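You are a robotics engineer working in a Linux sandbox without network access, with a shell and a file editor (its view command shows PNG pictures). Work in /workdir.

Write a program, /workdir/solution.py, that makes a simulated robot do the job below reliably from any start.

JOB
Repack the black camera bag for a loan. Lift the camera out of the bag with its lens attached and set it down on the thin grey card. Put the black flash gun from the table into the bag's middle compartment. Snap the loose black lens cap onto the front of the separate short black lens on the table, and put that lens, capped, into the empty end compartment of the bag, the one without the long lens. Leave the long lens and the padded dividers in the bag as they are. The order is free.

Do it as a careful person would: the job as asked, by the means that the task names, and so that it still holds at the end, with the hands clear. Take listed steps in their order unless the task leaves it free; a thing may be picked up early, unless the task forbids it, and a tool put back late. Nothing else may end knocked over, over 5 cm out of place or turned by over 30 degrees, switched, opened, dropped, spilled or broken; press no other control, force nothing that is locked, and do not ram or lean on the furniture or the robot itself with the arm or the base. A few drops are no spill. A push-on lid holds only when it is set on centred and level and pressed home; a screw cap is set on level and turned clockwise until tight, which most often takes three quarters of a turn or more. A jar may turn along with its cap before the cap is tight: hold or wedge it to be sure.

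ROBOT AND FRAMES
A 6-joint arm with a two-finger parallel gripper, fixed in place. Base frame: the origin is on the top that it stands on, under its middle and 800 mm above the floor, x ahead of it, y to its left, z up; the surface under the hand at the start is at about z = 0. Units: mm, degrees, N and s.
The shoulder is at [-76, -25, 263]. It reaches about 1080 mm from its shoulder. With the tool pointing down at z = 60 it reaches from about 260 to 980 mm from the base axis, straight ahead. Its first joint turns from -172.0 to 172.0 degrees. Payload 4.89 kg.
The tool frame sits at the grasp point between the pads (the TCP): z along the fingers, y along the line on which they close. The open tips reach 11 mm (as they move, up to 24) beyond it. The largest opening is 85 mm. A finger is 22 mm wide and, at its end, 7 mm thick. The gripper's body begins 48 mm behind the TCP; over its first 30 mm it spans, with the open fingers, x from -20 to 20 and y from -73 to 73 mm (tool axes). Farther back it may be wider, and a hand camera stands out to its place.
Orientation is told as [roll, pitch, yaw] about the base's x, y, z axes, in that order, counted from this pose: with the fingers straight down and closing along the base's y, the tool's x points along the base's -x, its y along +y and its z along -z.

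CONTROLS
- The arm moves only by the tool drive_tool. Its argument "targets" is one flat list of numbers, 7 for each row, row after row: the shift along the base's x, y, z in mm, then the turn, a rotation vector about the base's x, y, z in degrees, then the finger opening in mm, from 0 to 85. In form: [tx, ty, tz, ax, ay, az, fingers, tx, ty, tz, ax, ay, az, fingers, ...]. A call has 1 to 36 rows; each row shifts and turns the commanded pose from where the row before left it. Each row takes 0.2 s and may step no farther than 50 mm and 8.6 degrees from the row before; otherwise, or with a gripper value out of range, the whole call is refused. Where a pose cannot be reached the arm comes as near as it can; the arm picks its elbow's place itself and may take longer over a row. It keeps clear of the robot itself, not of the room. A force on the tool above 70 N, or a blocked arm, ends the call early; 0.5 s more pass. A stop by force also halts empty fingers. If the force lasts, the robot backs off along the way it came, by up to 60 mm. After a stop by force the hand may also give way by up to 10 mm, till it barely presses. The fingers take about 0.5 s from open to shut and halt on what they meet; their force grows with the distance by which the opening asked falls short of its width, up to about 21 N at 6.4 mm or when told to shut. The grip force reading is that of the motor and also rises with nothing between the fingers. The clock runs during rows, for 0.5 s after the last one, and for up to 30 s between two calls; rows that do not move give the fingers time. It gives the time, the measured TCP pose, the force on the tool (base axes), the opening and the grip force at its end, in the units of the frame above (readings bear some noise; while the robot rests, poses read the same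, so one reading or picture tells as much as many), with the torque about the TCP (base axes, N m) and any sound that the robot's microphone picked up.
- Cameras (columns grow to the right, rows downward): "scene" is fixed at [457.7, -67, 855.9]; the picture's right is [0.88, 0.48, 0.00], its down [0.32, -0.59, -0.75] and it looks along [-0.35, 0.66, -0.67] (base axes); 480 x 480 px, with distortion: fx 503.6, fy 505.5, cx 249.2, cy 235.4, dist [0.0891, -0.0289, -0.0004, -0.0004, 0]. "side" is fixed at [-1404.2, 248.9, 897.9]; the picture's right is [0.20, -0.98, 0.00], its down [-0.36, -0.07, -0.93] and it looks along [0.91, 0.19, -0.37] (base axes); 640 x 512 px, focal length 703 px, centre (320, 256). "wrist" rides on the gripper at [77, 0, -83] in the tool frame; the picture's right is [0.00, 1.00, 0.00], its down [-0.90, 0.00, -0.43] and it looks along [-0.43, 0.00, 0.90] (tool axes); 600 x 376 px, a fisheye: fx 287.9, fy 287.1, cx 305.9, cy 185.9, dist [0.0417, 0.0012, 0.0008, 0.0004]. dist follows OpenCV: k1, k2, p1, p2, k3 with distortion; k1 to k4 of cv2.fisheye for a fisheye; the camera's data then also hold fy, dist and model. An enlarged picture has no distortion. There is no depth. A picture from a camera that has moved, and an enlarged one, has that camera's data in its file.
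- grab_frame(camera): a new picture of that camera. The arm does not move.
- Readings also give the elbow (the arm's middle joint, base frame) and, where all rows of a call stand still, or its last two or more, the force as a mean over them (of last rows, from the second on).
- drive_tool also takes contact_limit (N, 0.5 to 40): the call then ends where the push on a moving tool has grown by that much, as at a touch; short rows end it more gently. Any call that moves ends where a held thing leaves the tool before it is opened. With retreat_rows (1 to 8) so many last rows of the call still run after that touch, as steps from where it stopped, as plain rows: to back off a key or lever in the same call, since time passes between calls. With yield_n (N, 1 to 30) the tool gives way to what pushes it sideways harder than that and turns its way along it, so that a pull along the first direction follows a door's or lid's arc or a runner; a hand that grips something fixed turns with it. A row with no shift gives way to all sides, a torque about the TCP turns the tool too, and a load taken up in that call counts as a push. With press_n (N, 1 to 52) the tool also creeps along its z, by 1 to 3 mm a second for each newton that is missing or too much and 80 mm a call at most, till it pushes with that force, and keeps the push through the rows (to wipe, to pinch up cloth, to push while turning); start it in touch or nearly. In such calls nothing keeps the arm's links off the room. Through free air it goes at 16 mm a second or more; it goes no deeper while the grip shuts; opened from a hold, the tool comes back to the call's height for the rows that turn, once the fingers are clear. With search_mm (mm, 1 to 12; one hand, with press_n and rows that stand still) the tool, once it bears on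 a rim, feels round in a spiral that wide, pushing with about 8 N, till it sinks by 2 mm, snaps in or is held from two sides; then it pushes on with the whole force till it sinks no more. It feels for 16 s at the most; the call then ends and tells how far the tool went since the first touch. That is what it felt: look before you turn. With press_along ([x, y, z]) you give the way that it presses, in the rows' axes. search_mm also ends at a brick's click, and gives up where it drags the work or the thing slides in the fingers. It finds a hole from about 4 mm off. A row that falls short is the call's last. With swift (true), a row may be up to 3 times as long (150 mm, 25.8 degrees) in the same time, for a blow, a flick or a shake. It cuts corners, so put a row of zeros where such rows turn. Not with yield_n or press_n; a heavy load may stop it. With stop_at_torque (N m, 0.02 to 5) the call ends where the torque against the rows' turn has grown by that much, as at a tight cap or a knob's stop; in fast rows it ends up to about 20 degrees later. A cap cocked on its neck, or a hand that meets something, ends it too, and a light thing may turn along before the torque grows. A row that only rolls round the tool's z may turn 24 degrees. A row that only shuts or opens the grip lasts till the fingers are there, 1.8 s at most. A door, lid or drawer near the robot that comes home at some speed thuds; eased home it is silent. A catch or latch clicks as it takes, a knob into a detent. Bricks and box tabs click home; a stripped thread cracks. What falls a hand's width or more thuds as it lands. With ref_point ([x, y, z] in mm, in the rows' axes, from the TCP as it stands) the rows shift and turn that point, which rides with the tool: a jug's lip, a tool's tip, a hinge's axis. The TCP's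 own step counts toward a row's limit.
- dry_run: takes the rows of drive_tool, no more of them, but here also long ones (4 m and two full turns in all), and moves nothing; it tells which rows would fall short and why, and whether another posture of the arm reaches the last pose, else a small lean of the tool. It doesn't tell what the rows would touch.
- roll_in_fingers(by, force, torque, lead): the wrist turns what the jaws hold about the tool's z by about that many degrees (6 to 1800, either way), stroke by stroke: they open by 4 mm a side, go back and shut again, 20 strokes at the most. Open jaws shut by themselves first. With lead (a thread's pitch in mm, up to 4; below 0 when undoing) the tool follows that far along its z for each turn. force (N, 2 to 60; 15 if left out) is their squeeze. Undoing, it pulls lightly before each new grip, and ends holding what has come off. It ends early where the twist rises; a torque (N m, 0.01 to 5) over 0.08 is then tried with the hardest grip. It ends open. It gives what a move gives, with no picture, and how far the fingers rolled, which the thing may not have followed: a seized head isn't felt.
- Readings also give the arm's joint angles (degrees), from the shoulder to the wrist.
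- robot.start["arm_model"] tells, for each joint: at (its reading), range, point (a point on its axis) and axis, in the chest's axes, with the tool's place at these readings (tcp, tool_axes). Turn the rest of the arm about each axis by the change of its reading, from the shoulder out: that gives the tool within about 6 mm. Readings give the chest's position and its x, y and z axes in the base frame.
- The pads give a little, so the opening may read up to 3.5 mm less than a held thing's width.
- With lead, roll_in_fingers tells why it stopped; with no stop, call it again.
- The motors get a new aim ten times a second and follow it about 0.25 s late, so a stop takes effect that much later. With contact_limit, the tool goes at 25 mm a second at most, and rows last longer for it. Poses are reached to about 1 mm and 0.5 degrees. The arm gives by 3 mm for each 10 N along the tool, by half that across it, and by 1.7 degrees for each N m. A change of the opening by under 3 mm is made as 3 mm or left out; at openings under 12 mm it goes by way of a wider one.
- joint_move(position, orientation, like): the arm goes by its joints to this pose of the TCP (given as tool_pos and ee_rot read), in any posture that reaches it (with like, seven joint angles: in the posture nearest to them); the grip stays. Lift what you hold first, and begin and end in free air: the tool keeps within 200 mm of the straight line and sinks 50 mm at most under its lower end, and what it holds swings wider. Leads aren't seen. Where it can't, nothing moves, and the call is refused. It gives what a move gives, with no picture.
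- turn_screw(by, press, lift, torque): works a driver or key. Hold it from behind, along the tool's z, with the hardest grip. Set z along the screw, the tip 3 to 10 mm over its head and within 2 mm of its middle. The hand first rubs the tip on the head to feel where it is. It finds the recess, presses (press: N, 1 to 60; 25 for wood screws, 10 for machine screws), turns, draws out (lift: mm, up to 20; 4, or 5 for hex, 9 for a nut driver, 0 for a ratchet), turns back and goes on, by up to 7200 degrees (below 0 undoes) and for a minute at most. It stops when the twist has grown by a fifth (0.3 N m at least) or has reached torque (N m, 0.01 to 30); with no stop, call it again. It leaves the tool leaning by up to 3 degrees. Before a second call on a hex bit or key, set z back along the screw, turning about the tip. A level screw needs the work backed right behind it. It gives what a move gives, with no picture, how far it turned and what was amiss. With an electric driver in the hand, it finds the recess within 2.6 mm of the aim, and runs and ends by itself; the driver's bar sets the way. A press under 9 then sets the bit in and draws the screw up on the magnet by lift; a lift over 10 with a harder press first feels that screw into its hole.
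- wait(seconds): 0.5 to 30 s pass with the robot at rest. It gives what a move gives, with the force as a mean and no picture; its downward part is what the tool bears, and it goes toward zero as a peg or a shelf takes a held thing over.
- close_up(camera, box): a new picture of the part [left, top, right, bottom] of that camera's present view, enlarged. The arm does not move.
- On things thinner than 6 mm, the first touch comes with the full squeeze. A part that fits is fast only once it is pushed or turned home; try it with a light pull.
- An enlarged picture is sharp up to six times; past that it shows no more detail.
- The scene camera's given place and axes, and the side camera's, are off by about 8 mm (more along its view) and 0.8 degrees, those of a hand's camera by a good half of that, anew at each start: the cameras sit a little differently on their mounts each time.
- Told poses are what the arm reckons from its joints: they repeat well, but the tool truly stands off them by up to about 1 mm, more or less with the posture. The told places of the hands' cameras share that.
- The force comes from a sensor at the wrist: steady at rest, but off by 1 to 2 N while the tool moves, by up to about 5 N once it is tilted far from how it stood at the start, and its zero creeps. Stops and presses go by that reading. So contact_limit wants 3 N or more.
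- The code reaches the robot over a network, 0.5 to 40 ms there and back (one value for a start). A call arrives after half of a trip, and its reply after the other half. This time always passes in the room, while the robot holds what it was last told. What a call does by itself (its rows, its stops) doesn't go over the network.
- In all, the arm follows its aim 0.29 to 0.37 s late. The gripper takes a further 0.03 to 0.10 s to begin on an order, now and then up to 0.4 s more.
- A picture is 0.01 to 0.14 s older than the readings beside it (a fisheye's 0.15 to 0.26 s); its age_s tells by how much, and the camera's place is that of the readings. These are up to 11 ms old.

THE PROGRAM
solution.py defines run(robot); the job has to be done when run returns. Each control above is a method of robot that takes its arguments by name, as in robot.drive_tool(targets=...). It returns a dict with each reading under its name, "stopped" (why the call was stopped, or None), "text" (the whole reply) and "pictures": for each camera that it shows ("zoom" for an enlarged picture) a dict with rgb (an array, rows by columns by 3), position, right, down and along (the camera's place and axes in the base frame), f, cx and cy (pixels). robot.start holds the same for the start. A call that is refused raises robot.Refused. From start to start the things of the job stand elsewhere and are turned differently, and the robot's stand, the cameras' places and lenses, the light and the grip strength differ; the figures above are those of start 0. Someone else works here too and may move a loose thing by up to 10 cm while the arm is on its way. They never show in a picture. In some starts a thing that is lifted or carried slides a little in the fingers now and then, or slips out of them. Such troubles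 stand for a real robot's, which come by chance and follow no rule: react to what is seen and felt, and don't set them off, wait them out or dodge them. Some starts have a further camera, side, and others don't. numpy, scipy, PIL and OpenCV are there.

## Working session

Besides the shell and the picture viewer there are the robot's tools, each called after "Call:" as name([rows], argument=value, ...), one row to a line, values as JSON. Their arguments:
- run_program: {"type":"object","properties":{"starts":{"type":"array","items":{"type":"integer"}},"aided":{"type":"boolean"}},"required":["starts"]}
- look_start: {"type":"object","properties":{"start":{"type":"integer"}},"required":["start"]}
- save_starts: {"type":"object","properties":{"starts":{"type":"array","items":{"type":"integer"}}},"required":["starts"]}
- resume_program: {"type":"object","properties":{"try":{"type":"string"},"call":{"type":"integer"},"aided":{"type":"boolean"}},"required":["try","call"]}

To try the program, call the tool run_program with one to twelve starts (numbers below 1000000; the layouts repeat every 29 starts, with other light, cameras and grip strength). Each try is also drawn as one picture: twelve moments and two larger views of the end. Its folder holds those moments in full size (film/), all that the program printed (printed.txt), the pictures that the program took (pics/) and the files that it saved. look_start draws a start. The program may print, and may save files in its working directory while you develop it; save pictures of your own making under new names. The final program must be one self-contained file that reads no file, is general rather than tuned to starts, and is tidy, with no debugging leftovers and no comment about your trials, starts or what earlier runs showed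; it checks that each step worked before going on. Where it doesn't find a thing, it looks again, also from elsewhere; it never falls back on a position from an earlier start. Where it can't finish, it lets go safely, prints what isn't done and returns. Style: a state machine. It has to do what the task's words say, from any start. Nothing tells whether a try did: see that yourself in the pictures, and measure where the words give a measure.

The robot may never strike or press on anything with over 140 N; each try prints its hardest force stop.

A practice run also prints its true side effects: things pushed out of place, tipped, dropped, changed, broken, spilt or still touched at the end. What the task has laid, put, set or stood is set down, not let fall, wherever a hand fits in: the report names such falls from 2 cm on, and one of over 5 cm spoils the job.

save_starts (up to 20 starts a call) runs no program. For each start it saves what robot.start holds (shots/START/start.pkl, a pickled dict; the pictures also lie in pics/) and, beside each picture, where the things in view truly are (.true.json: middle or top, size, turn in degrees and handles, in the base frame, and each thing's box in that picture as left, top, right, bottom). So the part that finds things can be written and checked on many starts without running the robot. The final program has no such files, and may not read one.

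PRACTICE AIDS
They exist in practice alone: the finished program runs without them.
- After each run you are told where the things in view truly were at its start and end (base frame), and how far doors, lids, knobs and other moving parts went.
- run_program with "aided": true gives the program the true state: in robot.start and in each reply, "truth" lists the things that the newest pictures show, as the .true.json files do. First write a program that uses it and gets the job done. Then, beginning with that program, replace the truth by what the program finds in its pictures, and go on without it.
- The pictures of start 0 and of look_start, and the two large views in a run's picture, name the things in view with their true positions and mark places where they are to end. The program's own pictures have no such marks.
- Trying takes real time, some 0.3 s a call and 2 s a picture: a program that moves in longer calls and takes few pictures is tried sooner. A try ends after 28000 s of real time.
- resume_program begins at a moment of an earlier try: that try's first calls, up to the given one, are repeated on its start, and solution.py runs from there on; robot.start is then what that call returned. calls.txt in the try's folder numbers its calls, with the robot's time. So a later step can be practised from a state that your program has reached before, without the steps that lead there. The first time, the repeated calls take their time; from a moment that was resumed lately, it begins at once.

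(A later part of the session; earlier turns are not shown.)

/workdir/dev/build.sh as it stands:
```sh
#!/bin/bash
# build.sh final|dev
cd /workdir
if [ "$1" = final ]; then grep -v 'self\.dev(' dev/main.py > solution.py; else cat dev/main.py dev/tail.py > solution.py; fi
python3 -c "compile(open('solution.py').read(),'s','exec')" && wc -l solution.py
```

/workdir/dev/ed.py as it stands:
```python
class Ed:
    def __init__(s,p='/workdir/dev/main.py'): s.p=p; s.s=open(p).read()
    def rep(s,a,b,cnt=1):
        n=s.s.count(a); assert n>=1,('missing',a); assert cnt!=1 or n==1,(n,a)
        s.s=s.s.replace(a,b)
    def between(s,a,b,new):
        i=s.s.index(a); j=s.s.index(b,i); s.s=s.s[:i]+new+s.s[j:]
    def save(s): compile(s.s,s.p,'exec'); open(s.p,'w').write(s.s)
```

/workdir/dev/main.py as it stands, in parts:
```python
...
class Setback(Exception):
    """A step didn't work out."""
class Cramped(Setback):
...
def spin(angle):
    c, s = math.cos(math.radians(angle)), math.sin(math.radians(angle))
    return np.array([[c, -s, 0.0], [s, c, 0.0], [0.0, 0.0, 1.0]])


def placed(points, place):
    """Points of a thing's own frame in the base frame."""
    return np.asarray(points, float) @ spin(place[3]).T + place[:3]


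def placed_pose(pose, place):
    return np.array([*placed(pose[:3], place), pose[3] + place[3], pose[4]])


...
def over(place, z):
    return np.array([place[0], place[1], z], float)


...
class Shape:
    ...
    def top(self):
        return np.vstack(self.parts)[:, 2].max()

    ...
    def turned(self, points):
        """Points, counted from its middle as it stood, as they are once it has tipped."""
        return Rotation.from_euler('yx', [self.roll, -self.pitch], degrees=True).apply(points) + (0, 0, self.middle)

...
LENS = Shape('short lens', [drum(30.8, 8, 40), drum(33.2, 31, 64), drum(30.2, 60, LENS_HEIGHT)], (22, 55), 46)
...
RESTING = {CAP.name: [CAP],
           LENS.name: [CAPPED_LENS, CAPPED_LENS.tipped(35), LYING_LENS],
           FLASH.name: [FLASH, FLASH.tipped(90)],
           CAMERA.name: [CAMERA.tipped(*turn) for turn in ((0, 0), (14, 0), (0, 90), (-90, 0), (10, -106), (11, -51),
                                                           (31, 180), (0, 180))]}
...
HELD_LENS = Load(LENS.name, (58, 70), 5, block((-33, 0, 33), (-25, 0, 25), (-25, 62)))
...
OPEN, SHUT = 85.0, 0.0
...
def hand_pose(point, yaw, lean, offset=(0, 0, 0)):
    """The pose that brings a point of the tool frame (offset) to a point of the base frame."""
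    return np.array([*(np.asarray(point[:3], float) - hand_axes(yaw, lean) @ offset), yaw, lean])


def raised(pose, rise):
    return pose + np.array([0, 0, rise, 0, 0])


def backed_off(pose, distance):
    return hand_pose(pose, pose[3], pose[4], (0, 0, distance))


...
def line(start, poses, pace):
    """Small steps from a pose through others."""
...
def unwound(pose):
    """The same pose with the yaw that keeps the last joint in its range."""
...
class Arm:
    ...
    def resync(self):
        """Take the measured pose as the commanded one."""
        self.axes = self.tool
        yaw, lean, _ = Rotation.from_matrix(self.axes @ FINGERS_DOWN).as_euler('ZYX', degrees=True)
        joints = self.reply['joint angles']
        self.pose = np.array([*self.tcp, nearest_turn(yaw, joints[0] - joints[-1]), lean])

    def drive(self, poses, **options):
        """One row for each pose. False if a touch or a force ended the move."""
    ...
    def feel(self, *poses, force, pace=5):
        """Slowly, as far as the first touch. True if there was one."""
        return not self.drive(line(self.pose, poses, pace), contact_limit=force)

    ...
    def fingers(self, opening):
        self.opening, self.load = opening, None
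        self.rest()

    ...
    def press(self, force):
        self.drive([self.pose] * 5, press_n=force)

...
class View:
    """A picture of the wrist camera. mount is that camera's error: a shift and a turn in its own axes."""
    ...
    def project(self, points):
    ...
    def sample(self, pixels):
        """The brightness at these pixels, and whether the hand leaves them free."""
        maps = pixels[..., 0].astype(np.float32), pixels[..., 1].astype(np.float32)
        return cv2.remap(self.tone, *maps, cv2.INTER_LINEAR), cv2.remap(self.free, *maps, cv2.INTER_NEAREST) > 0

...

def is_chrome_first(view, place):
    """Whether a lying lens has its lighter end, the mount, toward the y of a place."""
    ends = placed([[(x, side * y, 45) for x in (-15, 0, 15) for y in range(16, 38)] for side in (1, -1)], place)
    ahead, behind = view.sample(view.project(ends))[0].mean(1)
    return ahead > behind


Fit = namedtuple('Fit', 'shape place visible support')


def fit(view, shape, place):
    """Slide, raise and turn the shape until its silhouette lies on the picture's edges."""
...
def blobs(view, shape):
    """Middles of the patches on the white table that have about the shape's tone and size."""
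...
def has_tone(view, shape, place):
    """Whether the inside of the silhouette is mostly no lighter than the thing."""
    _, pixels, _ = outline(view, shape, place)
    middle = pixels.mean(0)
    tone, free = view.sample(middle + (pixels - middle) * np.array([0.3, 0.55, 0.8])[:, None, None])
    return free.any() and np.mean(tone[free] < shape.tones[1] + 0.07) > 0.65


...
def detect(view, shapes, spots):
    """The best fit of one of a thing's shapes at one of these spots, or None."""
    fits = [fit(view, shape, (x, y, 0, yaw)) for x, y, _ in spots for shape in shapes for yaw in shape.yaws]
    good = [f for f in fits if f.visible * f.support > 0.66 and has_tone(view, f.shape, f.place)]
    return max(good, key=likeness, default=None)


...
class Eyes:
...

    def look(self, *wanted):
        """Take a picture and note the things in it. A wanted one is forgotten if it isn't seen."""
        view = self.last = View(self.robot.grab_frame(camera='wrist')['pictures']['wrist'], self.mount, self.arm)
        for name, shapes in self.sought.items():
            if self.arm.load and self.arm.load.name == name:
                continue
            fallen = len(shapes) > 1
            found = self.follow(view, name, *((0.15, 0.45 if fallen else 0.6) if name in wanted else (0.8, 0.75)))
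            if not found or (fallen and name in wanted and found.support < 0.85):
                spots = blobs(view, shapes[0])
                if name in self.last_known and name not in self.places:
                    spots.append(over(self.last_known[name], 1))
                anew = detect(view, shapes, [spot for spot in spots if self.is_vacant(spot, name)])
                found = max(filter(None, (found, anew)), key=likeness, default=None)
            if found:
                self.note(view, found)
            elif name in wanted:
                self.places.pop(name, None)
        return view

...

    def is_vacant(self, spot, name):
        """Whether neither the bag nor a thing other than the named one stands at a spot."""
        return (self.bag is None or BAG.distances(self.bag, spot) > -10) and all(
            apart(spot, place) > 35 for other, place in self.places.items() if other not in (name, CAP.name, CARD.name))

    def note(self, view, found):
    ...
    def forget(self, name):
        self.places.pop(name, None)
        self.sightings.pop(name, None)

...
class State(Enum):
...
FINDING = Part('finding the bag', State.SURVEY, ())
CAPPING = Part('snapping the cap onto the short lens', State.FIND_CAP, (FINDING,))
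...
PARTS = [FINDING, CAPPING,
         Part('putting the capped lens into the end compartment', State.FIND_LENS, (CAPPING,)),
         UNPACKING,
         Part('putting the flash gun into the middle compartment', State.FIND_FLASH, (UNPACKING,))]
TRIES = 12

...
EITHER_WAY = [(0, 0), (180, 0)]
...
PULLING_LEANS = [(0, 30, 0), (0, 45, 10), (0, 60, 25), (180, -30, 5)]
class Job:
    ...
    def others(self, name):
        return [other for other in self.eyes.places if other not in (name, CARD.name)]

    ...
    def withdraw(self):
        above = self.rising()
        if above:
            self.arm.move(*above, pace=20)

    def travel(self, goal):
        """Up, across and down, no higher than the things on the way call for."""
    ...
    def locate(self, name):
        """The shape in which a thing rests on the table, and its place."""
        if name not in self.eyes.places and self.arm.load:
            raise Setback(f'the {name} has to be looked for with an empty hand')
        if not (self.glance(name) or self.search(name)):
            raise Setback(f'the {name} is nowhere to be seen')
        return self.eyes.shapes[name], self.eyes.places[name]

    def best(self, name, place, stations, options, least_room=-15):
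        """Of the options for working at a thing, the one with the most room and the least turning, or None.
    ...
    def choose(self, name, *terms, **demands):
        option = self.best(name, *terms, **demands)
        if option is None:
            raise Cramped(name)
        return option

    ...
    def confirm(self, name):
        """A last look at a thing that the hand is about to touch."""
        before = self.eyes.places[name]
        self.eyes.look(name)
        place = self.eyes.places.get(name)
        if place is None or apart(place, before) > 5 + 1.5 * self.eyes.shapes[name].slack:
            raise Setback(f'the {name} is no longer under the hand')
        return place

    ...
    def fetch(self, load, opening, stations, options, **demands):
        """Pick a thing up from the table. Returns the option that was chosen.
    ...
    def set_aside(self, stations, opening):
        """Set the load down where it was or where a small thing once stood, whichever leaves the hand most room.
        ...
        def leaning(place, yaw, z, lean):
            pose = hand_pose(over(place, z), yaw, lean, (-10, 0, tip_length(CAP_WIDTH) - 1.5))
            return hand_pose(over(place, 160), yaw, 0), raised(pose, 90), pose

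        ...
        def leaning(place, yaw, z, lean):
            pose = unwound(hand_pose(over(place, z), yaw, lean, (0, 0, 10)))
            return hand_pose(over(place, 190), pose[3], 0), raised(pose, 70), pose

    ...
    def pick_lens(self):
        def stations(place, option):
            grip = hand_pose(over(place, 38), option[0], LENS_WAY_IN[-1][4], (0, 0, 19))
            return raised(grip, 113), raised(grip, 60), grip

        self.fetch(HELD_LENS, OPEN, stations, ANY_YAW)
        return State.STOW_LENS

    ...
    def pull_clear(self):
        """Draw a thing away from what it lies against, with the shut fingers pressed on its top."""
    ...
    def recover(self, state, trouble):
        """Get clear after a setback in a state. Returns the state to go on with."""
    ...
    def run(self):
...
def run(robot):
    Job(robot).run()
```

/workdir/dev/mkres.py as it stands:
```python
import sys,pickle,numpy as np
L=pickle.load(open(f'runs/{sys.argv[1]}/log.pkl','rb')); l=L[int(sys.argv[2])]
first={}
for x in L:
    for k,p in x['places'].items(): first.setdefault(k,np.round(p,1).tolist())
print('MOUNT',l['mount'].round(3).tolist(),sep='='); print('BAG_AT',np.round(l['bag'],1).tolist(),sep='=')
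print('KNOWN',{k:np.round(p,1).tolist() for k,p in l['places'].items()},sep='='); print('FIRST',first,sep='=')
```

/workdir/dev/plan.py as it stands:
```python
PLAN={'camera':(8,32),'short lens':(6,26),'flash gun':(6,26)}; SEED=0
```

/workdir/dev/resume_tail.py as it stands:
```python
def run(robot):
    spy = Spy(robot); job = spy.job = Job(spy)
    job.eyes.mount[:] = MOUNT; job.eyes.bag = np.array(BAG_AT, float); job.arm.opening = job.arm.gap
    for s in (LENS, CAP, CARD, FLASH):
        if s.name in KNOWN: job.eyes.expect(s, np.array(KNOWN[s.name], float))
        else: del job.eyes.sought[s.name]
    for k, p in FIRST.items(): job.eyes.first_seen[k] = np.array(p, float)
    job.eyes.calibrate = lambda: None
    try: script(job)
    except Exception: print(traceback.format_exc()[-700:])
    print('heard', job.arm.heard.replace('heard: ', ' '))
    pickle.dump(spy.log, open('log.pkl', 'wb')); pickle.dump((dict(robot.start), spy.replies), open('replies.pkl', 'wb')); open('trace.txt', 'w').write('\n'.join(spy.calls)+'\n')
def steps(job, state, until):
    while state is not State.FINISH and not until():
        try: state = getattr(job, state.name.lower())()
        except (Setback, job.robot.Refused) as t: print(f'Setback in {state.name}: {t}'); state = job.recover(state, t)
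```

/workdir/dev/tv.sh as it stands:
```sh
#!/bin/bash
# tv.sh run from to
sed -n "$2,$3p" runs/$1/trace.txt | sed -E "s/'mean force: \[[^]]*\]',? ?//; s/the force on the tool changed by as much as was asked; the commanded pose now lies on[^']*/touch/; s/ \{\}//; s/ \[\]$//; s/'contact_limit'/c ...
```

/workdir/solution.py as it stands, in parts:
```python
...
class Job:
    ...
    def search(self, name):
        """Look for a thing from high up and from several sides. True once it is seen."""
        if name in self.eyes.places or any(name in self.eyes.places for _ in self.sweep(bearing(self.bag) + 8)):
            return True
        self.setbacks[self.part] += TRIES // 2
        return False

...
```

View /workdir/pics/m.png

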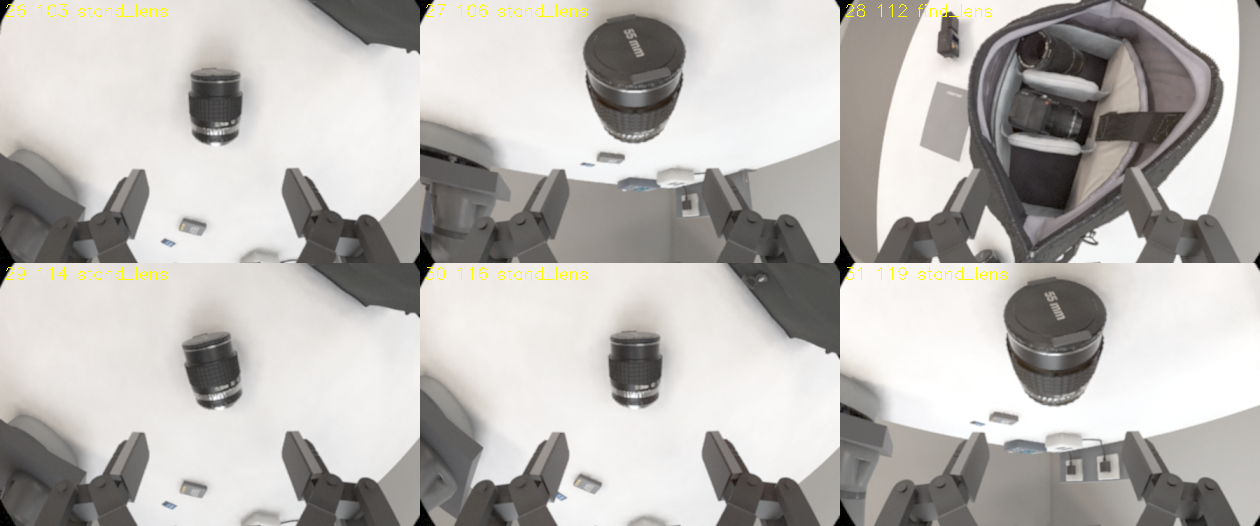

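```bash
cd /workdir && cat > /tmp/e.py <<'EOF'
import sys; sys.path.insert(0,'/workdir/dev')
from ed import Ed
e=Ed()
e.between("def is_chrome_first(view, place):","Fit = namedtuple",'''def is_chrome_first(view, place):
    """Whether a lying lens is seen from the side and has its lighter end, the mount, toward the y of a place."""
    sight = (place[:3] - view.origin) @ spin(place[3])
    ends = placed([[(x, side * y, 45) for x in (-15, 0, 15) for y in range(16, 38)] for side in (1, -1)], place)
    ahead, behind = view.sample(view.project(ends))[0].mean(1)
    return ahead > behind and abs(sight[1]) < 0.7 * np.linalg.norm(sight)


''')
e.between("    def look(self, *wanted):","    def is_vacant(",'''    def shoot(self):
        self.last = View(self.robot.grab_frame(camera='wrist')['pictures']['wrist'], self.mount, self.arm)
        return self.last

    def look(self, *wanted):
        """Take a picture and note the things in it. A wanted one is forgotten if it isn't seen."""
        view = self.shoot()
        for name, shapes in self.sought.items():
            if self.arm.load and self.arm.load.name == name:
                continue
            found = self.follow(view, name, name in wanted)
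            if not found or (len(shapes) > 1 and name in wanted and found.support < 0.85):
                spots = blobs(view, shapes[0])
                if name in self.last_known and name not in self.places:
                    spots.append(over(self.last_known[name], 1))
                anew = detect(view, shapes, [spot for spot in spots if self.is_vacant(spot, name)])
                found = max(filter(None, (found, anew)), key=likeness, default=None)
            if found:
                self.note(view, found)
            elif name in wanted:
                self.places.pop(name, None)
        return view

    def look_again(self, name):
        """The place of a thing in a new picture, or None if it is no longer about where it was."""
        found = self.follow(self.shoot(), name, True)
        del self.places[name]
        if found:
            self.note(self.last, found)
        return self.places.get(name)

    def follow(self, view, name, wanted):
        """The fit of a thing at its known place if that is good enough, else None. Less will do if it is wanted."""
        if name not in self.places:
            return None
        visible, support = (0.15, 0.6 if len(self.sought[name]) == 1 else 0.45) if wanted else (0.8, 0.75)
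        found = fit(view, self.shapes[name], self.places[name])
        good = found.visible > visible and found.support > support and has_tone(view, found.shape, found.place)
        return found if good else None

''')
e.rep("""        before = self.eyes.places[name]
        self.eyes.look(name)
        place = self.eyes.places.get(name)
""","""        before = self.eyes.places[name]
        place = self.eyes.look_again(name)
""")
e.rep("TRIES = 12","TRIES = 20")
e.save()
EOF
python3 /tmp/e.py
cat > dev/s_pull.py <<'EOF'
def where(job, name):
    t = job.robot.truth.get(name); return t and (t['centre'], t['yaw'], t.get('tilt'))
def script(job):
    job.done={FINDING,CAPPING}; job.part=PARTS[2]
    job.eyes.sought[LENS.name]=RESTING[LENS.name]; job.eyes.last_known[LENS.name]=np.array([263,385,0.])
    job.locate(LENS.name); print(where(job,'fixed telephoto lens'))
    room=job.room
    for lean in (30,45,-30):
        p=job.eyes.places[LENS.name]; h=p[3]+(0 if math.cos(math.radians(p[3]-210))>0 else 180)
        job.room=lambda pose,names=(): (math.cos(math.radians(pose[3]-h)) if pose[4]==30 and abs(pose[2]-30)<1e-6 else room(pose,names))
        PULLING_LEANS[:]=[(0 if lean>0 else 180,lean,0)]
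        job.cramped=LENS.name; job.pull_clear(); job.room=room; job.locate(LENS.name); print('pulled',lean, where(job,'fixed telephoto lens'))
EOF
(cat dev/main.py dev/tail.py dev/resume_tail.py dev/s_pull.py; python3 dev/mkres.py 035_start1044 12) > solution.py; sed -n 64,67p runs/038_start1044/calls.txt; bash dev/tv.sh 038_start1044 17 18 100
```

```text
64 115.4 s drive_tool
65 116.5 s drive_tool
66 119.2 s drive_tool
67 123.4 s drive_tool
17 stand_lens t=116.5 n=2 p=[268.0, 376.9, 40.5] r=[0.1, 49.9, -59.9] F=[2.5, 1.4, 0.2] w=85.1
18 stand_lens t=119.2 n=10 p=[309.8, 304.2, 140.0] r=[0.1, 49.9, -59.8] F=[2.3, 1.6, 0.2] w=85.1
```

Call:
resume_program(try="runs/038_start1044", call=66, aided=true)

```text
start 1044: the program ran to its end; ended at 198 s after 30 calls; force stops 0; side effects: none; picture: runs/039_start1044/film.png
truly, at the start (base frame, mm): reflex camera middle [267.0, 805.0, 74.0], turned -139.0 degrees; grey card middle [52.0, 722.0, 1.0], turned 179.0 degrees; flash gun middle [2.0, 917.0, 30.0], turned -56.0 degrees; fixed telephoto lens middle [261.0, 385.0, 42.0], turned 111.0 degrees
truly, at the end (base frame, mm): reflex camera middle [268.0, 805.0, 74.0], turned -139.0 degrees; grey card middle [52.0, 722.0, 1.0], turned 179.0 degrees; flash gun middle [2.0, 917.0, 30.0], turned -56.0 degrees; fixed telephoto lens middle [190.0, 519.0, 33.0], turned -1.0 degrees; zip pull middle [345.0, 594.0, 231.0], turned -83.0 degrees; zip pull middle [420.0, 642.0, 205.0], turned -69.0 degrees; zip pull middle [216.0, 619.0, 60.0], turned -168.0 degrees; zip pull middle [295.0, 560.0, 49.0], turned -91.0 degrees; focus ring middle [190.0, 528.0, 33.0], turned to 0.6 degrees (shut 0.0, open 150.0); fixed telephoto aperture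 ring middle [190.0, 490.0, 33.0], turned to 0.0 degrees (shut 0.0, open 45.0); fifty-five millimetre lens cap middle [191.0, 564.0, 33.0], turned 179.0 degrees; battery door middle [270.0, 764.0, 115.0], turned to 0.0 degrees (shut 0.0, open 110.0); card door middle [245.0, 797.0, 136.0], turned to -0.0 degrees (shut 0.0, open 120.0); right divider tab middle [241.0, 752.0, 76.0], turned to -0.0 degrees (shut -70.0, open 70.0); right padded divider middle [326.0, 759.0, 78.0], turned -89.0 degrees; camera bag middle [337.0, 819.0, 138.0]
truly, parts that move: focus ring turns from 0 (shut) to 150 (open) degrees: 0.6 at the start, 0.4 to 0.7 on the way, 0.6 at the end; fixed telephoto aperture ring turns from 0 (shut) to 45 (open) degrees: 0 at the start, 0 to 0 on the way, 0 at the end; battery door turns from 0 (shut) to 110 (open) degrees: 0 at the start, 0 to 0 on the way, 0 at the end; right divider tab turns from -70 (shut) to 70 (open) degrees: 0 at the start, -0.1 to 0 on the way, -0 at the end; card door turns from 0 (shut) to 120 (open) degrees: -0 at the start, -0 to -0 on the way, -0 at the end; zoom sleeve slides from 0 (shut) to -30 (open) mm: -0 at the start, -0 to -0 on the way, -0 at the end
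([284.0, 515.0, 33.0], 173.0, 86)
pulled 30 ([253.0, 518.0, 33.0], -1.0, 90)
pulled 45 ([221.0, 519.0, 33.0], -1.0, 90)
pulled -30 ([190.0, 519.0, 33.0], -1.0, 90)
heard
```

```bash
cd /workdir && cat > /tmp/e.py <<'EOF'
import sys; sys.path.insert(0,'/workdir/dev')
from ed import Ed
e=Ed()
e.between("class Cramped(Setback):","# ---------------------------------------------------------------- geometry","")
e.rep("""            raise Cramped(name)
""","""            raise Setback(f'the hand has no room to work at the {name}')
""")
e.rep("""    PULL_CLEAR = auto()
""","")
e.rep("""    STAND_LENS = auto()
""","""    STAND_LENS = auto()
    ROLL_LENS = auto()
""")
e.rep("""        self.cramped = None  # the thing that has to be pulled clear
""","")
e.between("    def pull_clear(self):","    def recover(","")
e.rep("def recover(self, state, trouble):","def recover(self, state):")
e.rep("state = self.recover(state, trouble)","state = self.recover(state)")
e.rep("""as further:
                print(f'While letting go: {further}')""","""as trouble:
                print(f'While letting go: {trouble}')""")
e.between("""        if self.setbacks[self.part] >= TRIES:
            return State.NEXT_PART
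        if isinstance""","    def run(self):","""        return State.CENTRE_CAP if state is State.PRESS_CAP and self.setbacks[CAPPING] < TRIES else State.NEXT_PART

""")
e.rep("""PULLING_LEANS = [(0, 30, 0), (0, 45, 10), (0, 60, 25), (180, -30, 5)]
""","""ROLLING_LEANS = [(0, 30, 0), (0, 45, 10), (0, 60, 25), (180, -30, 5)]
""")
e.between("""        def stations(place, option):
            upright, above, grip = leaning(place, place[3] + option[0]""","    def pick_lens(self):",'''        def stations(place, option):
            upright, near, grip = leaning(place, place[3] + option[0], shape.middle, 5 + option[1] / 2)
            return along_fingers(grip, 70) if option[-1] else (upright, near, grip)

        self.setbacks[self.part] += 1
        shape, place = self.locate(LENS.name)
        tilts = (shape.pitch, 0), (0, 40), (45, 45), (-45, 45), (-90, 55)
        options = [(90 * side, side * tilt, cost) for tilt, cost in tilts for side in (1, -1)]
        if not self.best(LENS.name, place, stations, options, least_room=-5):
            return State.ROLL_LENS
        option = self.fetch(HELD_LENS, OPEN, stations, options, least_room=-5)
        if option[-1]:
            self.set_aside(lambda place: (*stations(place, option), *stations(place, options[0])), OPEN)
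        else:
            self.set_aside(lambda place: leaning(place, place[3], LENS.middle, 5 - option[1] / 2), OPEN)
        return State.NEXT_PART

    def roll_lens(self):
        """Roll a toppled lens away from what it lies against, with the shut fingers pressed on its top."""
        def room_toward(angle):
            return self.room(hand_pose(over(place, 30) + 80 * spin(angle)[:, 0], angle, 30), self.others(LENS.name))

        def stations(place, option):
            tips = over(place, shape.top + 6) - 18 * away
            touch = unwound(hand_pose(tips, heading + option[0], option[1], (0, 0, tip_length(SHUT))))
            return backed_off(touch, 100), raised(touch, 12), raised(touch, -35)

        shape, place = self.locate(LENS.name)
        heading = max(place[3], place[3] + 180, key=room_toward)
        away = spin(heading)[:, 0]
        back, above, lowest = stations(place, self.choose(LENS.name, place, stations, ROLLING_LEANS, least_room=-70))
        self.arm.fingers(SHUT)
        self.travel(back)
        self.way_up = [back]
        if self.arm.feel(above, force=4):
            raise Setback('the fingers met something beside the short lens')
        self.arm.feel(lowest, force=3, pace=2)
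        self.arm.press(8, 55 * away)
        self.eyes.forget(LENS.name)
        self.eyes.last_known[LENS.name] = over(place, 0) + 30 * away
        self.way_up = [raised(backed_off(self.arm.pose, 30), 50)]
        self.withdraw()
        self.arm.fingers(OPEN)
        return State.NEXT_PART

''')
e.between("    def press(self, force):","# ---------------------------------------------------------------- seeing",'''    def press(self, force, shift=(0, 0, 0)):
        """Press straight down, and go on pressing through a shift."""
        way = [self.pose] * 4 + line(self.pose, [self.pose + np.r_[shift, 0, 0]], 3)
        self.drive(way, press_n=force, press_along=[0, 0, -1])
        self.resync()


''')
e.rep("""                self.arm.press(force)
        self.arm.resync()
""","""                self.arm.press(force)
""")
e.rep('''def tip_length(opening):''','''def along_fingers(grip, near):
    """Poses to look from, to look again from and to grip at, for a hand that comes in the way it leans."""
    return raised(backed_off(grip, 110), 25), backed_off(grip, near), grip


def tip_length(opening):''')
e.rep("""            grip = unwound(hand_pose(tips, place[3] + option[0], 0, (0, 0, 21)))
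            return raised(grip, 130), raised(grip, 55), grip
""","""            return along_fingers(unwound(hand_pose(tips, place[3] + option[0], option[1], (0, 0, 21))), 55)
""")
e.rep("""        option = self.fetch(load, opening, stations, EITHER_WAY)
""","""        option = self.fetch(load, opening, stations, EITHER_WAY)
""")
e.rep("""EITHER_WAY = [(0, 0), (180, 0)]
""","""EITHER_WAY = [(yaw, lean, abs(lean)) for yaw in (0, 180) for lean in (0, -20, 20, 40)]
""")
e.between("""            if shape.roll < 0:
                point, yaw, lean""","""            return hand_pose(over(place, 270), grip[3], 0), backed_off(grip, 75), grip""","""            half_turn, extra, _ = option
            if shape.roll < 0:
                point, yaw, lean = (18, -15, 64), 0, shape.roll + 90 + np.clip(extra, -20, 20)
            elif shape.roll == 0 and shape.pitch >= 0:
                point, yaw, lean = (0, -15, 71), 0, np.clip(extra, -20, 20)
            else:
                point, yaw, lean = (0, 44, 0), 90, max(shape.pitch + 8, extra, 0)
            grip = unwound(placed_pose((*shape.turned(point), yaw + half_turn, -lean if half_turn else lean), place))
""")
e.save()
EOF
python3 /tmp/e.py; sed -i 's/job.recover(state, t)/job.recover(state)/' dev/resume_tail.py; awk 'length > 120 {print FILENAME": "FNR": "length}' dev/main.py; grep -n "def press" -A8 dev/main.py | head -30; sed -n 8,16p dev/main.py >/dev/null; dev/build.sh dev
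```

```text
395:    def press(self, force, shift=(0, 0, 0)):
396-        """Press straight down, and go on pressing through a shift."""
397-        way = [self.pose] * 4 + line(self.pose, [self.pose + np.r_[shift, 0, 0]], 3)
398-        self.drive(way, press_n=force, press_along=[0, 0, -1])
399-        self.resync()
400-
401-
402-# ---------------------------------------------------------------- seeing
403-
--
1218:    def press_cap(self):
1219-        for force in (12, 24, 36, 50):
1220-            if 'snap' not in self.arm.heard:
1221-                self.arm.press(force)
1222-        self.withdraw()
1223-        self.arm.fingers(OPEN)
1224-        if 'snap' not in self.arm.heard:
1225-            raise Setback('the lens cap did not snap on')
1226-        self.eyes.forget(CAP.name)
1532 solution.py
```

Call:
run_program(starts=[1044], aided=true)

```text
start 1044: the program ran to its end; ended at 195 s after 96 calls; force stops 0; side effects: none; picture: runs/040_start1044/film.png
truly, at the start (base frame, mm): reflex camera middle [267.0, 805.0, 74.0], turned -139.0 degrees; grey card middle [52.0, 722.0, 1.0], turned 179.0 degrees; flash gun middle [2.0, 917.0, 30.0], turned -56.0 degrees; fixed telephoto lens middle [261.0, 385.0, 42.0], turned 111.0 degrees
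truly, at the end (base frame, mm): reflex camera middle [48.0, 704.0, 64.0], turned -84.0 degrees; grey card middle [52.0, 722.0, 1.0], turned 179.0 degrees; flash gun middle [350.0, 807.0, 41.0], turned 107.0 degrees; fixed telephoto lens middle [326.0, 691.0, 53.0], turned 115.0 degrees; tablet strap middle [422.0, 813.0, 196.0], its own corners [[389.0, 824.0, 127.0], [393.0, 779.0, 127.0], [450.0, 801.0, 259.0], [460.0, 842.0, 268.0]], 54% lying open; zip pull middle [341.0, 593.0, 230.0], turned -84.0 degrees; zip pull middle [416.0, 641.0, 205.0], turned -70.0 degrees; camera bag middle [335.0, 819.0, 138.0]; fifty-five millimetre lens cap middle [326.0, 691.0, 98.0], turned -85.0 degrees; right padded divider middle [324.0, 758.0, 77.0], turned -90.0 degrees; zip pull middle [350.0, 1008.0, 233.0], turned 81.0 degrees; flash battery door middle [363.0, 806.0, 72.0], turned to -0.0 degrees (shut 0.0, open 120.0); right divider tab middle [238.0, 752.0, 75.0], turned to -0.0 degrees (shut -70.0, open 70.0); focus ring middle [326.0, 691.0, 62.0], turned to 0.7 degrees (shut 0.0, open 150.0); right divider front hook tape middle [226.0, 755.0, 75.0], turned to 0.0 degrees (shut -25.0, open 25.0); left padded divider middle [320.0, 871.0, 77.0], turned -90.0 degrees
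truly, parts that move: card door turns from 0 (shut) to 120 (open) degrees: -0 at the start, -0 to -0 on the way, -0 at the end; battery door turns from 0 (shut) to 110 (open) degrees: 0 at the start, 0 to 0 on the way, 0 at the end; right divider tab turns from -70 (shut) to 70 (open) degrees: 0 at the start, -1.1 to 0 on the way, -0 at the end; zoom ring turns from 0 (shut) to 70 (open) degrees: 0 at the start, 0 to 0.1 on the way, 0.1 at the end; mode dial turns from 0 (shut) to 180 (open) degrees: 0 at the start, 0 to 0 on the way, 0 at the end; focus ring turns from 0 (shut) to 150 (open) degrees: 0 at the start, 0 to 0.7 on the way, 0.7 at the end; fixed telephoto aperture ring turns from 0 (shut) to 45 (open) degrees: 0 at the start, 0 to 0 on the way, 0 at the end; zoom sleeve slides from 0 (shut) to -30 (open) mm: -0 at the start, -0.3 to -0 on the way, -0.3 at the end
in hand [-1.1, 1.1, 21.0] [0.95]; overhang 0 [0.81]; lens down [0.5, 0.9, -30.1]; dot [-13.0, 13.4, 133.0, -3.1] bag [309.2, 804.4, 0.0, 0.3]; down [-0.1, 0.2, 7.3]; camera [53.8, 721.5, 0.0, -0.7] [51.8, 721.3, 0.0, 89.2]; flash down [0.1, 1.5, -39.7]; The bag is repacked.
heard  snap
```

```bash
cd /workdir && echo "PLAN={'lens cap':(8,20),'camera':(14,24),'short lens':(11,17),'flash gun':(15,23)}; SEED=1" > dev/plan.py && cat dev/main.py dev/tail.py dev/dropper.py dev/plan.py | grep -v '^        self\.dev(\|^            self\.dev(' > solution.py
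```

```text
(no output)
```

Call:
run_program(starts=[2000,2001,2002,2003], aided=true)

```text
start 2000: the program ran to its end; ended at 397 s after 143 calls; force stops 0; side effects: prime lens was dropped, not set down; picture: runs/041_start2000/film.png
truly, at the start (base frame, mm): reflex camera middle [758.0, 380.0, 74.0], turned 176.0 degrees; grey card middle [385.0, 475.0, 1.0], turned 132.0 degrees; flash gun middle [649.0, 647.0, 30.0], turned -101.0 degrees; fixed telephoto lens middle [438.0, 73.0, 42.0], turned -178.0 degrees; zip pull middle [661.0, 179.0, 231.0], turned -129.0 degrees; card door middle [736.0, 391.0, 136.0], turned to -0.0 degrees (shut 0.0, open 120.0); zip pull middle [588.0, 288.0, 60.0], turned 146.0 degrees; battery door middle [729.0, 351.0, 115.0], turned to 0.0 degrees (shut 0.0, open 110.0); zip pull middle [747.0, 159.0, 205.0], turned -115.0 degrees; right divider tab middle [700.0, 364.0, 76.0], turned to 0.0 degrees (shut -70.0, open 70.0); zip pull middle [601.0, 191.0, 49.0], turned -136.0 degrees; camera power switch middle [789.0, 380.0, 118.0], turned to 0.0 degrees (shut 0.0, open 35.0); camera bag middle [816.0, 342.0, 138.0]; right padded divider middle [765.0, 307.0, 78.0], turned -135.0 degrees
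truly, at the end (base frame, mm): reflex camera middle [806.0, 344.0, 111.0], turned 137.0 degrees; grey card middle [385.0, 475.0, 1.0], turned 132.0 degrees; flash gun middle [649.0, 647.0, 30.0], turned -101.0 degrees; fixed telephoto lens middle [734.0, 270.0, 53.0], turned -173.0 degrees
truly, parts that move: card door turns from 0 (shut) to 120 (open) degrees: -0 at the start, -0 to -0 on the way, -0 at the end; battery door turns from 0 (shut) to 110 (open) degrees: 0 at the start, 0 to 0 on the way, 0 at the end; right divider tab turns from -70 (shut) to 70 (open) degrees: 0 at the start, -2.7 to 1.4 on the way, -2.7 at the end; camera power switch turns from 0 (shut) to 35 (open) degrees: 0 at the start, 0 to 0.4 on the way, 0.4 at the end; zoom ring turns from 0 (shut) to 70 (open) degrees: 0 at the start, 0 to 0.6 on the way, 0.6 at the end; mode dial turns from 0 (shut) to 180 (open) degrees: 0 at the start, 0 to 0 on the way, 0 at the end; focus ring turns from 0 (shut) to 150 (open) degrees: 0 at the start, 0 to 0.1 on the way, 0 at the end; fixed telephoto aperture ring turns from 0 (shut) to 45 (open) degrees: 0 at the start, 0 to 0 on the way, 0 at the end
Setback in PICK_CAP: the lens cap slipped out of the fingers
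DROP lens cap [437.0, 73.0, 112.0] Setback in SEAT_CAP: the lens cap slipped out of the fingers
DROP short lens [736.0, 273.0, 344.0] Setback in STOW_LENS: the short lens slipped out of the fingers
DROP camera [703.0, 370.0, 368.0] Setback in SET_CAMERA: the camera slipped out of the fingers
Setback in FIND_CAMERA: the camera is nowhere to be seen
Setback in FIND_CAMERA: the camera is nowhere to be seen
Not done: setting the camera on the grey card; putting the flash gun into the middle compartment
heard  snap

start 2001: the program ran to its end; ended at 948 s after 392 calls; force stops 0; side effects: camera was dropped, not set down; prime lens was dropped, not set down; prime lens cap was dropped, not set down; reflex camera was let fall 16 cm into its place; picture: runs/041_start2001/film.png
truly, at the start (base frame, mm): reflex camera middle [267.0, 805.0, 74.0], turned -139.0 degrees; grey card middle [52.0, 722.0, 1.0], turned 179.0 degrees; flash gun middle [2.0, 917.0, 30.0], turned -56.0 degrees; fixed telephoto lens middle [261.0, 385.0, 42.0], turned 111.0 degrees; zip pull middle [341.0, 594.0, 231.0], turned -84.0 degrees; zip pull middle [416.0, 641.0, 205.0], turned -70.0 degrees
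truly, at the end (base frame, mm): reflex camera middle [258.0, 802.0, 74.0], turned -124.0 degrees; grey card middle [52.0, 722.0, 1.0], turned 179.0 degrees; flash gun middle [2.0, 917.0, 30.0], turned -56.0 degrees; fixed telephoto lens middle [203.0, 487.0, 33.0], turned 128.0 degrees; card door middle [237.0, 790.0, 136.0], turned to -0.0 degrees (shut 0.0, open 120.0); zip pull middle [340.0, 595.0, 230.0], turned -84.0 degrees; battery door middle [266.0, 762.0, 115.0], turned to 0.0 degrees (shut 0.0, open 110.0); battery door latch middle [288.0, 768.0, 118.0], slid to 0.0 (shut 0.0, open 4.0); camera battery middle [262.0, 789.0, 114.0], turned 10.0 degrees; tablet strap middle [422.0, 814.0, 196.0], its own corners [[389.0, 825.0, 128.0], [393.0, 780.0, 128.0], [450.0, 802.0, 259.0], [461.0, 844.0, 268.0]], 57% lying open; camera bag middle [335.0, 820.0, 138.0]; camera power switch middle [276.0, 828.0, 118.0], turned to 0.0 degrees (shut 0.0, open 35.0); shutter button middle [274.0, 831.0, 118.0], slid to -0.0 (shut 0.0, open 2.0); zip pull middle [416.0, 642.0, 205.0], turned -70.0 degrees; mode dial middle [239.0, 825.0, 102.0], turned to 0.0 degrees (shut 0.0, open 180.0); right divider front hook tape middle [236.0, 719.0, 78.0], turned to 13.5 degrees (shut -25.0, open 25.0)
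truly, parts that move: card door turns from 0 (shut) to 120 (open) degrees: -0 at the start, -0 to -0 on the way, -0 at the end; battery door turns from 0 (shut) to 110 (open) degrees: 0 at the start, 0 to 0 on the way, 0 at the end; zoom ring turns from 0 (shut) to 70 (open) degrees: 0 at the start, 0 to 0.1 on the way, 0 at the end; mode dial turns from 0 (shut) to 180 (open) degrees: 0 at the start, 0 to 0 on the way, 0 at the end; right divider tab turns from -70 (shut) to 70 (open) degrees: 0 at the start, -35.9 to 0 on the way, -32.6 at the end; focus ring turns from 0 (shut) to 150 (open) degrees: 0 at the start, 0 to 1.8 on the way, 1.8 at the end; fixed telephoto aperture ring turns from 0 (shut) to 45 (open) degrees: 0 at the start, 0 to 0.1 on the way, 0.1 at the end; zoom sleeve slides from 0 (shut) to -30 (open) mm: -0 at the start, -0.1 to -0 on the way, -0.1 at the end
DROP lens cap [170.0, 414.0, 148.0] Setback in SEAT_CAP: the lens cap slipped out of the fingers
DROP short lens [313.0, 638.0, 341.0] Setback in STOW_LENS: the short lens slipped out of the fingers
Setback in STAND_LENS: the short lens is no longer under the hand
Setback in STAND_LENS: the short lens is no longer under the hand
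Setback in STAND_LENS: the short lens is no longer under the hand
Setback in STAND_LENS: the short lens is no longer under the hand
Setback in STAND_LENS: the short lens is no longer under the hand
Setback in STAND_LENS: the short lens is no longer under the hand
Setback in STAND_LENS: the short lens is no longer under the hand
Setback in STAND_LENS: the short lens is no longer under the hand
Setback in STAND_LENS: the short lens is no longer under the hand
Setback in STAND_LENS: the short lens is no longer under the hand
DROP camera [221.0, 757.0, 369.0] Setback in SET_CAMERA: the camera slipped out of the fingers
Setback in LIFT_CAMERA: the fingers met something beside the camera
Setback in LIFT_CAMERA: the fingers met something beside the camera
Setback in LIFT_CAMERA: the fingers met something beside the camera
Setback in LIFT_CAMERA: the fingers met something beside the camera
Setback in LIFT_CAMERA: the fingers met something beside the camera
Setback in LIFT_CAMERA: the fingers met something beside the camera
Setback in LIFT_CAMERA: the fingers met something beside the camera
Setback in LIFT_CAMERA: the fingers met something beside the camera
Setback in LIFT_CAMERA: the fingers met something beside the camera
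Setback in LIFT_CAMERA: the fingers met something beside the camera
Setback in LIFT_CAMERA: the fingers met something beside the camera
Setback in LIFT_CAMERA: the fingers met something beside the camera
Setback in LIFT_CAMERA: the fingers met something beside the camera
Setback in LIFT_CAMERA: the fingers met something beside the camera
Setback in LIFT_CAMERA: the fingers met something beside the camera
Setback in LIFT_CAMERA: the fingers met something beside the camera
Setback in LIFT_CAMERA: the fingers met something beside the camera
Setback in LIFT_CAMERA: the fingers met something beside the camera
Setback in LIFT_CAMERA: the fingers met something beside the camera
Not done: putting the capped lens into the end compartment; setting the camera on the grey card; putting the flash gun into the middle compartment
heard  snap

start 2002: the program ran to its end; ended at 376 s after 189 calls; force stops 0; side effects: prime lens cap was dropped, not set down; camera was dropped, not set down; picture: runs/041_start2002/film.png
truly, at the start (base frame, mm): reflex camera middle [793.0, 416.0, 74.0], turned 176.0 degrees; grey card middle [463.0, 585.0, 1.0], turned 170.0 degrees; flash gun middle [685.0, 682.0, 30.0], turned -101.0 degrees; fixed telephoto lens middle [519.0, 156.0, 42.0], turned 179.0 degrees; right bag compartment top [739.0, 275.0, 12.0], turned -135.0 degrees; zip pull middle [696.0, 214.0, 231.0], turned -129.0 degrees; zip pull middle [783.0, 194.0, 205.0], turned -115.0 degrees; focus ring middle [519.0, 156.0, 51.0], turned to 0.0 degrees (shut 0.0, open 150.0); zip pull middle [624.0, 324.0, 60.0], turned 146.0 degrees; zip pull middle [637.0, 226.0, 49.0], turned -136.0 degrees; fixed telephoto aperture ring middle [519.0, 156.0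, 13.0], turned to 0.0 degrees (shut 0.0, open 45.0); fifty-five millimetre lens cap middle [368.0, 269.0, 2.0], turned -135.0 degrees; battery door middle [765.0, 386.0, 115.0], turned to 0.0 degrees (shut 0.0, open 110.0)
truly, at the end (base frame, mm): reflex camera middle [455.0, 567.0, 64.0], turned -93.0 degrees; grey card middle [463.0, 585.0, 1.0], turned 170.0 degrees; flash gun middle [847.0, 357.0, 40.0], turned 65.0 degrees; fixed telephoto lens middle [754.0, 294.0, 52.0], turned 41.0 degrees; right bag compartment top [739.0, 275.0, 11.0], turned -135.0 degrees; tablet strap middle [908.0, 312.0, 195.0], its own corners [[894.0, 343.0, 127.0], [864.0, 309.0, 127.0], [920.0, 284.0, 258.0], [956.0, 306.0, 267.0]], 57% lying open; zip pull middle [696.0, 214.0, 230.0], turned -129.0 degrees; zip pull middle [783.0, 194.0, 204.0], turned -115.0 degrees; camera bag middle [851.0, 377.0, 137.0]; fifty-five millimetre lens cap middle [754.0, 294.0, 97.0], turned 96.0 degrees; right padded divider middle [801.0, 343.0, 77.0], turned -135.0 degrees; zip pull middle [996.0, 501.0, 233.0], turned 36.0 degrees; flash battery door middle [856.0, 348.0, 72.0], turned to -0.0 degrees (shut 0.0, open 120.0); right divider tab middle [736.0, 399.0, 75.0], turned to -0.1 degrees (shut -70.0, open 70.0); focus ring middle [754.0, 294.0, 61.0], turned to 0.0 degrees (shut 0.0, open 150.0); right divider front hook tape middle [729.0, 409.0, 75.0], turned to 0.1 degrees (shut -25.0, open 25.0)
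truly, parts that move: focus ring turns from 0 (shut) to 150 (open) degrees: 0 at the start, 0 to 0 on the way, 0 at the end; fixed telephoto aperture ring turns from 0 (shut) to 45 (open) degrees: 0 at the start, 0 to 0 on the way, 0 at the end; battery door turns from 0 (shut) to 110 (open) degrees: 0 at the start, 0 to 0 on the way, 0 at the end; card door turns from 0 (shut) to 120 (open) degrees: -0 at the start, -0 to -0 on the way, -0 at the end; camera power switch turns from 0 (shut) to 35 (open) degrees: 0 at the start, 0 to 0 on the way, 0 at the end; right divider tab turns from -70 (shut) to 70 (open) degrees: 0 at the start, -1.3 to 0 on the way, -0.1 at the end; mode dial turns from 0 (shut) to 180 (open) degrees: 0 at the start, 0 to 0 on the way, 0 at the end; battery door latch slides from 0 (shut) to 4 (open) mm: 0 at the start, 0 to 0 on the way, 0 at the end
DROP lens cap [501.0, 219.0, 151.0] Setback in SEAT_CAP: the lens cap slipped out of the fingers
DROP short lens [645.0, 235.0, 331.0] Setback in STOW_LENS: the short lens slipped out of the fingers
DROP camera [738.0, 405.0, 369.0] Setback in SET_CAMERA: the camera slipped out of the fingers
DROP flash gun [742.0, 521.0, 340.0] Setback in STOW_FLASH: the flash gun slipped out of the fingers
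The bag is repacked.
heard  snap thud

start 2003: the program ran to its end; ended at 1347 s after 400 calls; force stops 0; side effects: none; picture: runs/041_start2003/film.png
truly, at the start (base frame, mm): reflex camera middle [267.0, 805.0, 74.0], turned -139.0 degrees; grey card middle [6.0, 704.0, 1.0], turned 55.0 degrees; flash gun middle [2.0, 917.0, 30.0], turned -56.0 degrees; fixed telephoto lens middle [227.0, 419.0, 42.0], turned 11.0 degrees; zip pull middle [341.0, 593.0, 231.0], turned -84.0 degrees
truly, at the end (base frame, mm): reflex camera middle [334.0, 786.0, 115.0], turned -178.0 degrees; grey card middle [6.0, 704.0, 1.0], turned 55.0 degrees; flash gun middle [2.0, 917.0, 30.0], turned -56.0 degrees; fixed telephoto lens middle [327.0, 691.0, 52.0], turned 42.0 degrees
truly, parts that move: card door turns from 0 (shut) to 120 (open) degrees: -0 at the start, -0 to -0 on the way, -0 at the end; battery door turns from 0 (shut) to 110 (open) degrees: 0 at the start, 0 to 0 on the way, 0 at the end; zoom ring turns from 0 (shut) to 70 (open) degrees: 0 at the start, 0 to 0.1 on the way, 0.1 at the end; zoom sleeve slides from 0 (shut) to -30 (open) mm: -0 at the start, -0.3 to -0 on the way, -0.3 at the end; mode dial turns from 0 (shut) to 180 (open) degrees: 0 at the start, 0 to 0 on the way, 0 at the end; right divider tab turns from -70 (shut) to 70 (open) degrees: 0 at the start, -15.7 to 0 on the way, -14.1 at the end; focus ring turns from 0 (shut) to 150 (open) degrees: 0 at the start, 0 to 1.4 on the way, 1.4 at the end; fixed telephoto aperture ring turns from 0 (shut) to 45 (open) degrees: 0 at the start, 0 to 0 on the way, 0 at the end
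DROP lens cap [228.0, 418.0, 111.0] Setback in SEAT_CAP: the lens cap slipped out of the fingers
DROP short lens [297.0, 624.0, 337.0] Setback in STOW_LENS: the short lens slipped out of the fingers
DROP camera [204.0, 750.0, 368.0] Setback in SET_CAMERA: the camera slipped out of the fingers
Setback in FIND_CAMERA: the bag is nowhere to be seen
Setback in FIND_CAMERA: the bag is nowhere to be seen
Setback in FIND_CAMERA: the bag is nowhere to be seen
Setback in FIND_CAMERA: the bag is nowhere to be seen
Setback in FIND_CAMERA: the bag is nowhere to be seen
Setback in FIND_CAMERA: the bag is nowhere to be seen
Setback in FIND_CAMERA: the bag is nowhere to be seen
Setback in FIND_CAMERA: the bag is nowhere to be seen
Setback in FIND_CAMERA: the camera is nowhere to be seen
Not done: setting the camera on the grey card; putting the flash gun into the middle compartment
heard  snap
```

```bash
cd /workdir && python3 - <<'EOF'
import glob,re,os
n=0
for d in sorted(glob.glob('runs/*')):
    if not os.path.exists(d+'/trace.txt'): continue
    src=open(d+'/solution.py').read() if os.path.exists(d+'/solution.py') else ''
    if 'class Dropper' in src and 'DROP' in open(d+'/printed.txt').read(): continue
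    tr=open(d+'/trace.txt').read().split('\n'); n+=1
    for i,l in enumerate(tr):
        if 'held thing left' in l:
            p=re.search(r'p=\[([^]]*)\]',l); t=re.search(r't=([\d.]+)',l)
            print(d[5:],l.split()[1],'t',t and t.group(1),p and [round(float(v)) for v in p.group(1).split(',')],re.search(r'stopped in row \d+',l) and re.search(r'row \d+',l).group(0),re.search(r'n=\d+',l).group(0))
print(n)
EOF
python3 - <<'EOF'
import cv2,numpy as np,glob,pickle
ims=[]
for r in (2000,2001,2003):
    L=pickle.load(open(f'/workdir/runs/041_start{r}/log.pkl','rb'))
    c=[l for l in L if 'find_camera' in l['tag'] and l['pic']['rgb'].shape[0]==376 and abs(l['pos'][2]-361)<6 and l['load'] is None]
    ims.append(c[-1 if r!=2001 else 3]['pic']['rgb'][20:340,130:530,::-1])
cv2.imwrite('/workdir/pics/m.png',np.hstack(ims))
EOF
```

```text
015_start1 pick_cap t 37.7 [368, 269, 50] row 5 n=5
018_start12 seat_cap t 109.2 [287, 381, 475] row 14 n=29
018_start3 seat_cap t 43.5 [492, 129, 113] row 7 n=7
022_start12 stow_lens t 128.9 [220, 402, 231] row 4 n=20
022_start15 pick_flash t 163.7 [6, 907, 96] row 5 n=5
022_start17 seat_cap t 40.2 [472, 230, 151] row 8 n=10
022_start17 seat_cap t 70.1 [475, 163, 119] row 5 n=5
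022_start17 set_camera t 172.5 [721, 50, 505] row 12 n=13
022_start3 stow_lens t 114.2 [495, 135, 342] row 8 n=20
025_start11 pick_cap t 48.8 [368, 268, 50] row 5 n=5
025_start11 stow_lens t 168.0 [485, 159, 336] row 8 n=21
025_start15 seat_cap t 41.6 [185, 457, 222] row 17 n=21
025_start15 pick_flash t 201.8 [6, 907, 90] row 6 n=6
025_start17 lift_camera t 85.3 [795, 412, 237] row 5 n=15
025_start17 stow_lens t 171.0 [483, 170, 345] row 9 n=21
028_start17 seat_cap t 36.6 [457, 227, 151] row 7 n=8
028_start17 stow_lens t 103.8 [581, 216, 273] row 9 n=17
028_start17 lift_camera t 299.5 [796, 412, 247] row 6 n=8
033_start32 stow_flash t 164.8 [707, 612, 302] row 9 n=22
034_start17 seat_cap t 38.7 [457, 227, 152] row 8 n=8
035_start1044 stow_lens t 84.4 [285, 508, 291] row 9 n=17
035_start1051 pick_flash t 164.3 [645, 637, 90] row 6 n=6
038_start1044 stand_lens t 141.7 [258, 395, 76] row 5 n=5
038_start1044 stand_lens t 170.2 [258, 393, 182] row 5 n=12
038_start1044 stow_lens t 230.3 [285, 510, 290] row 8 n=16
75
```

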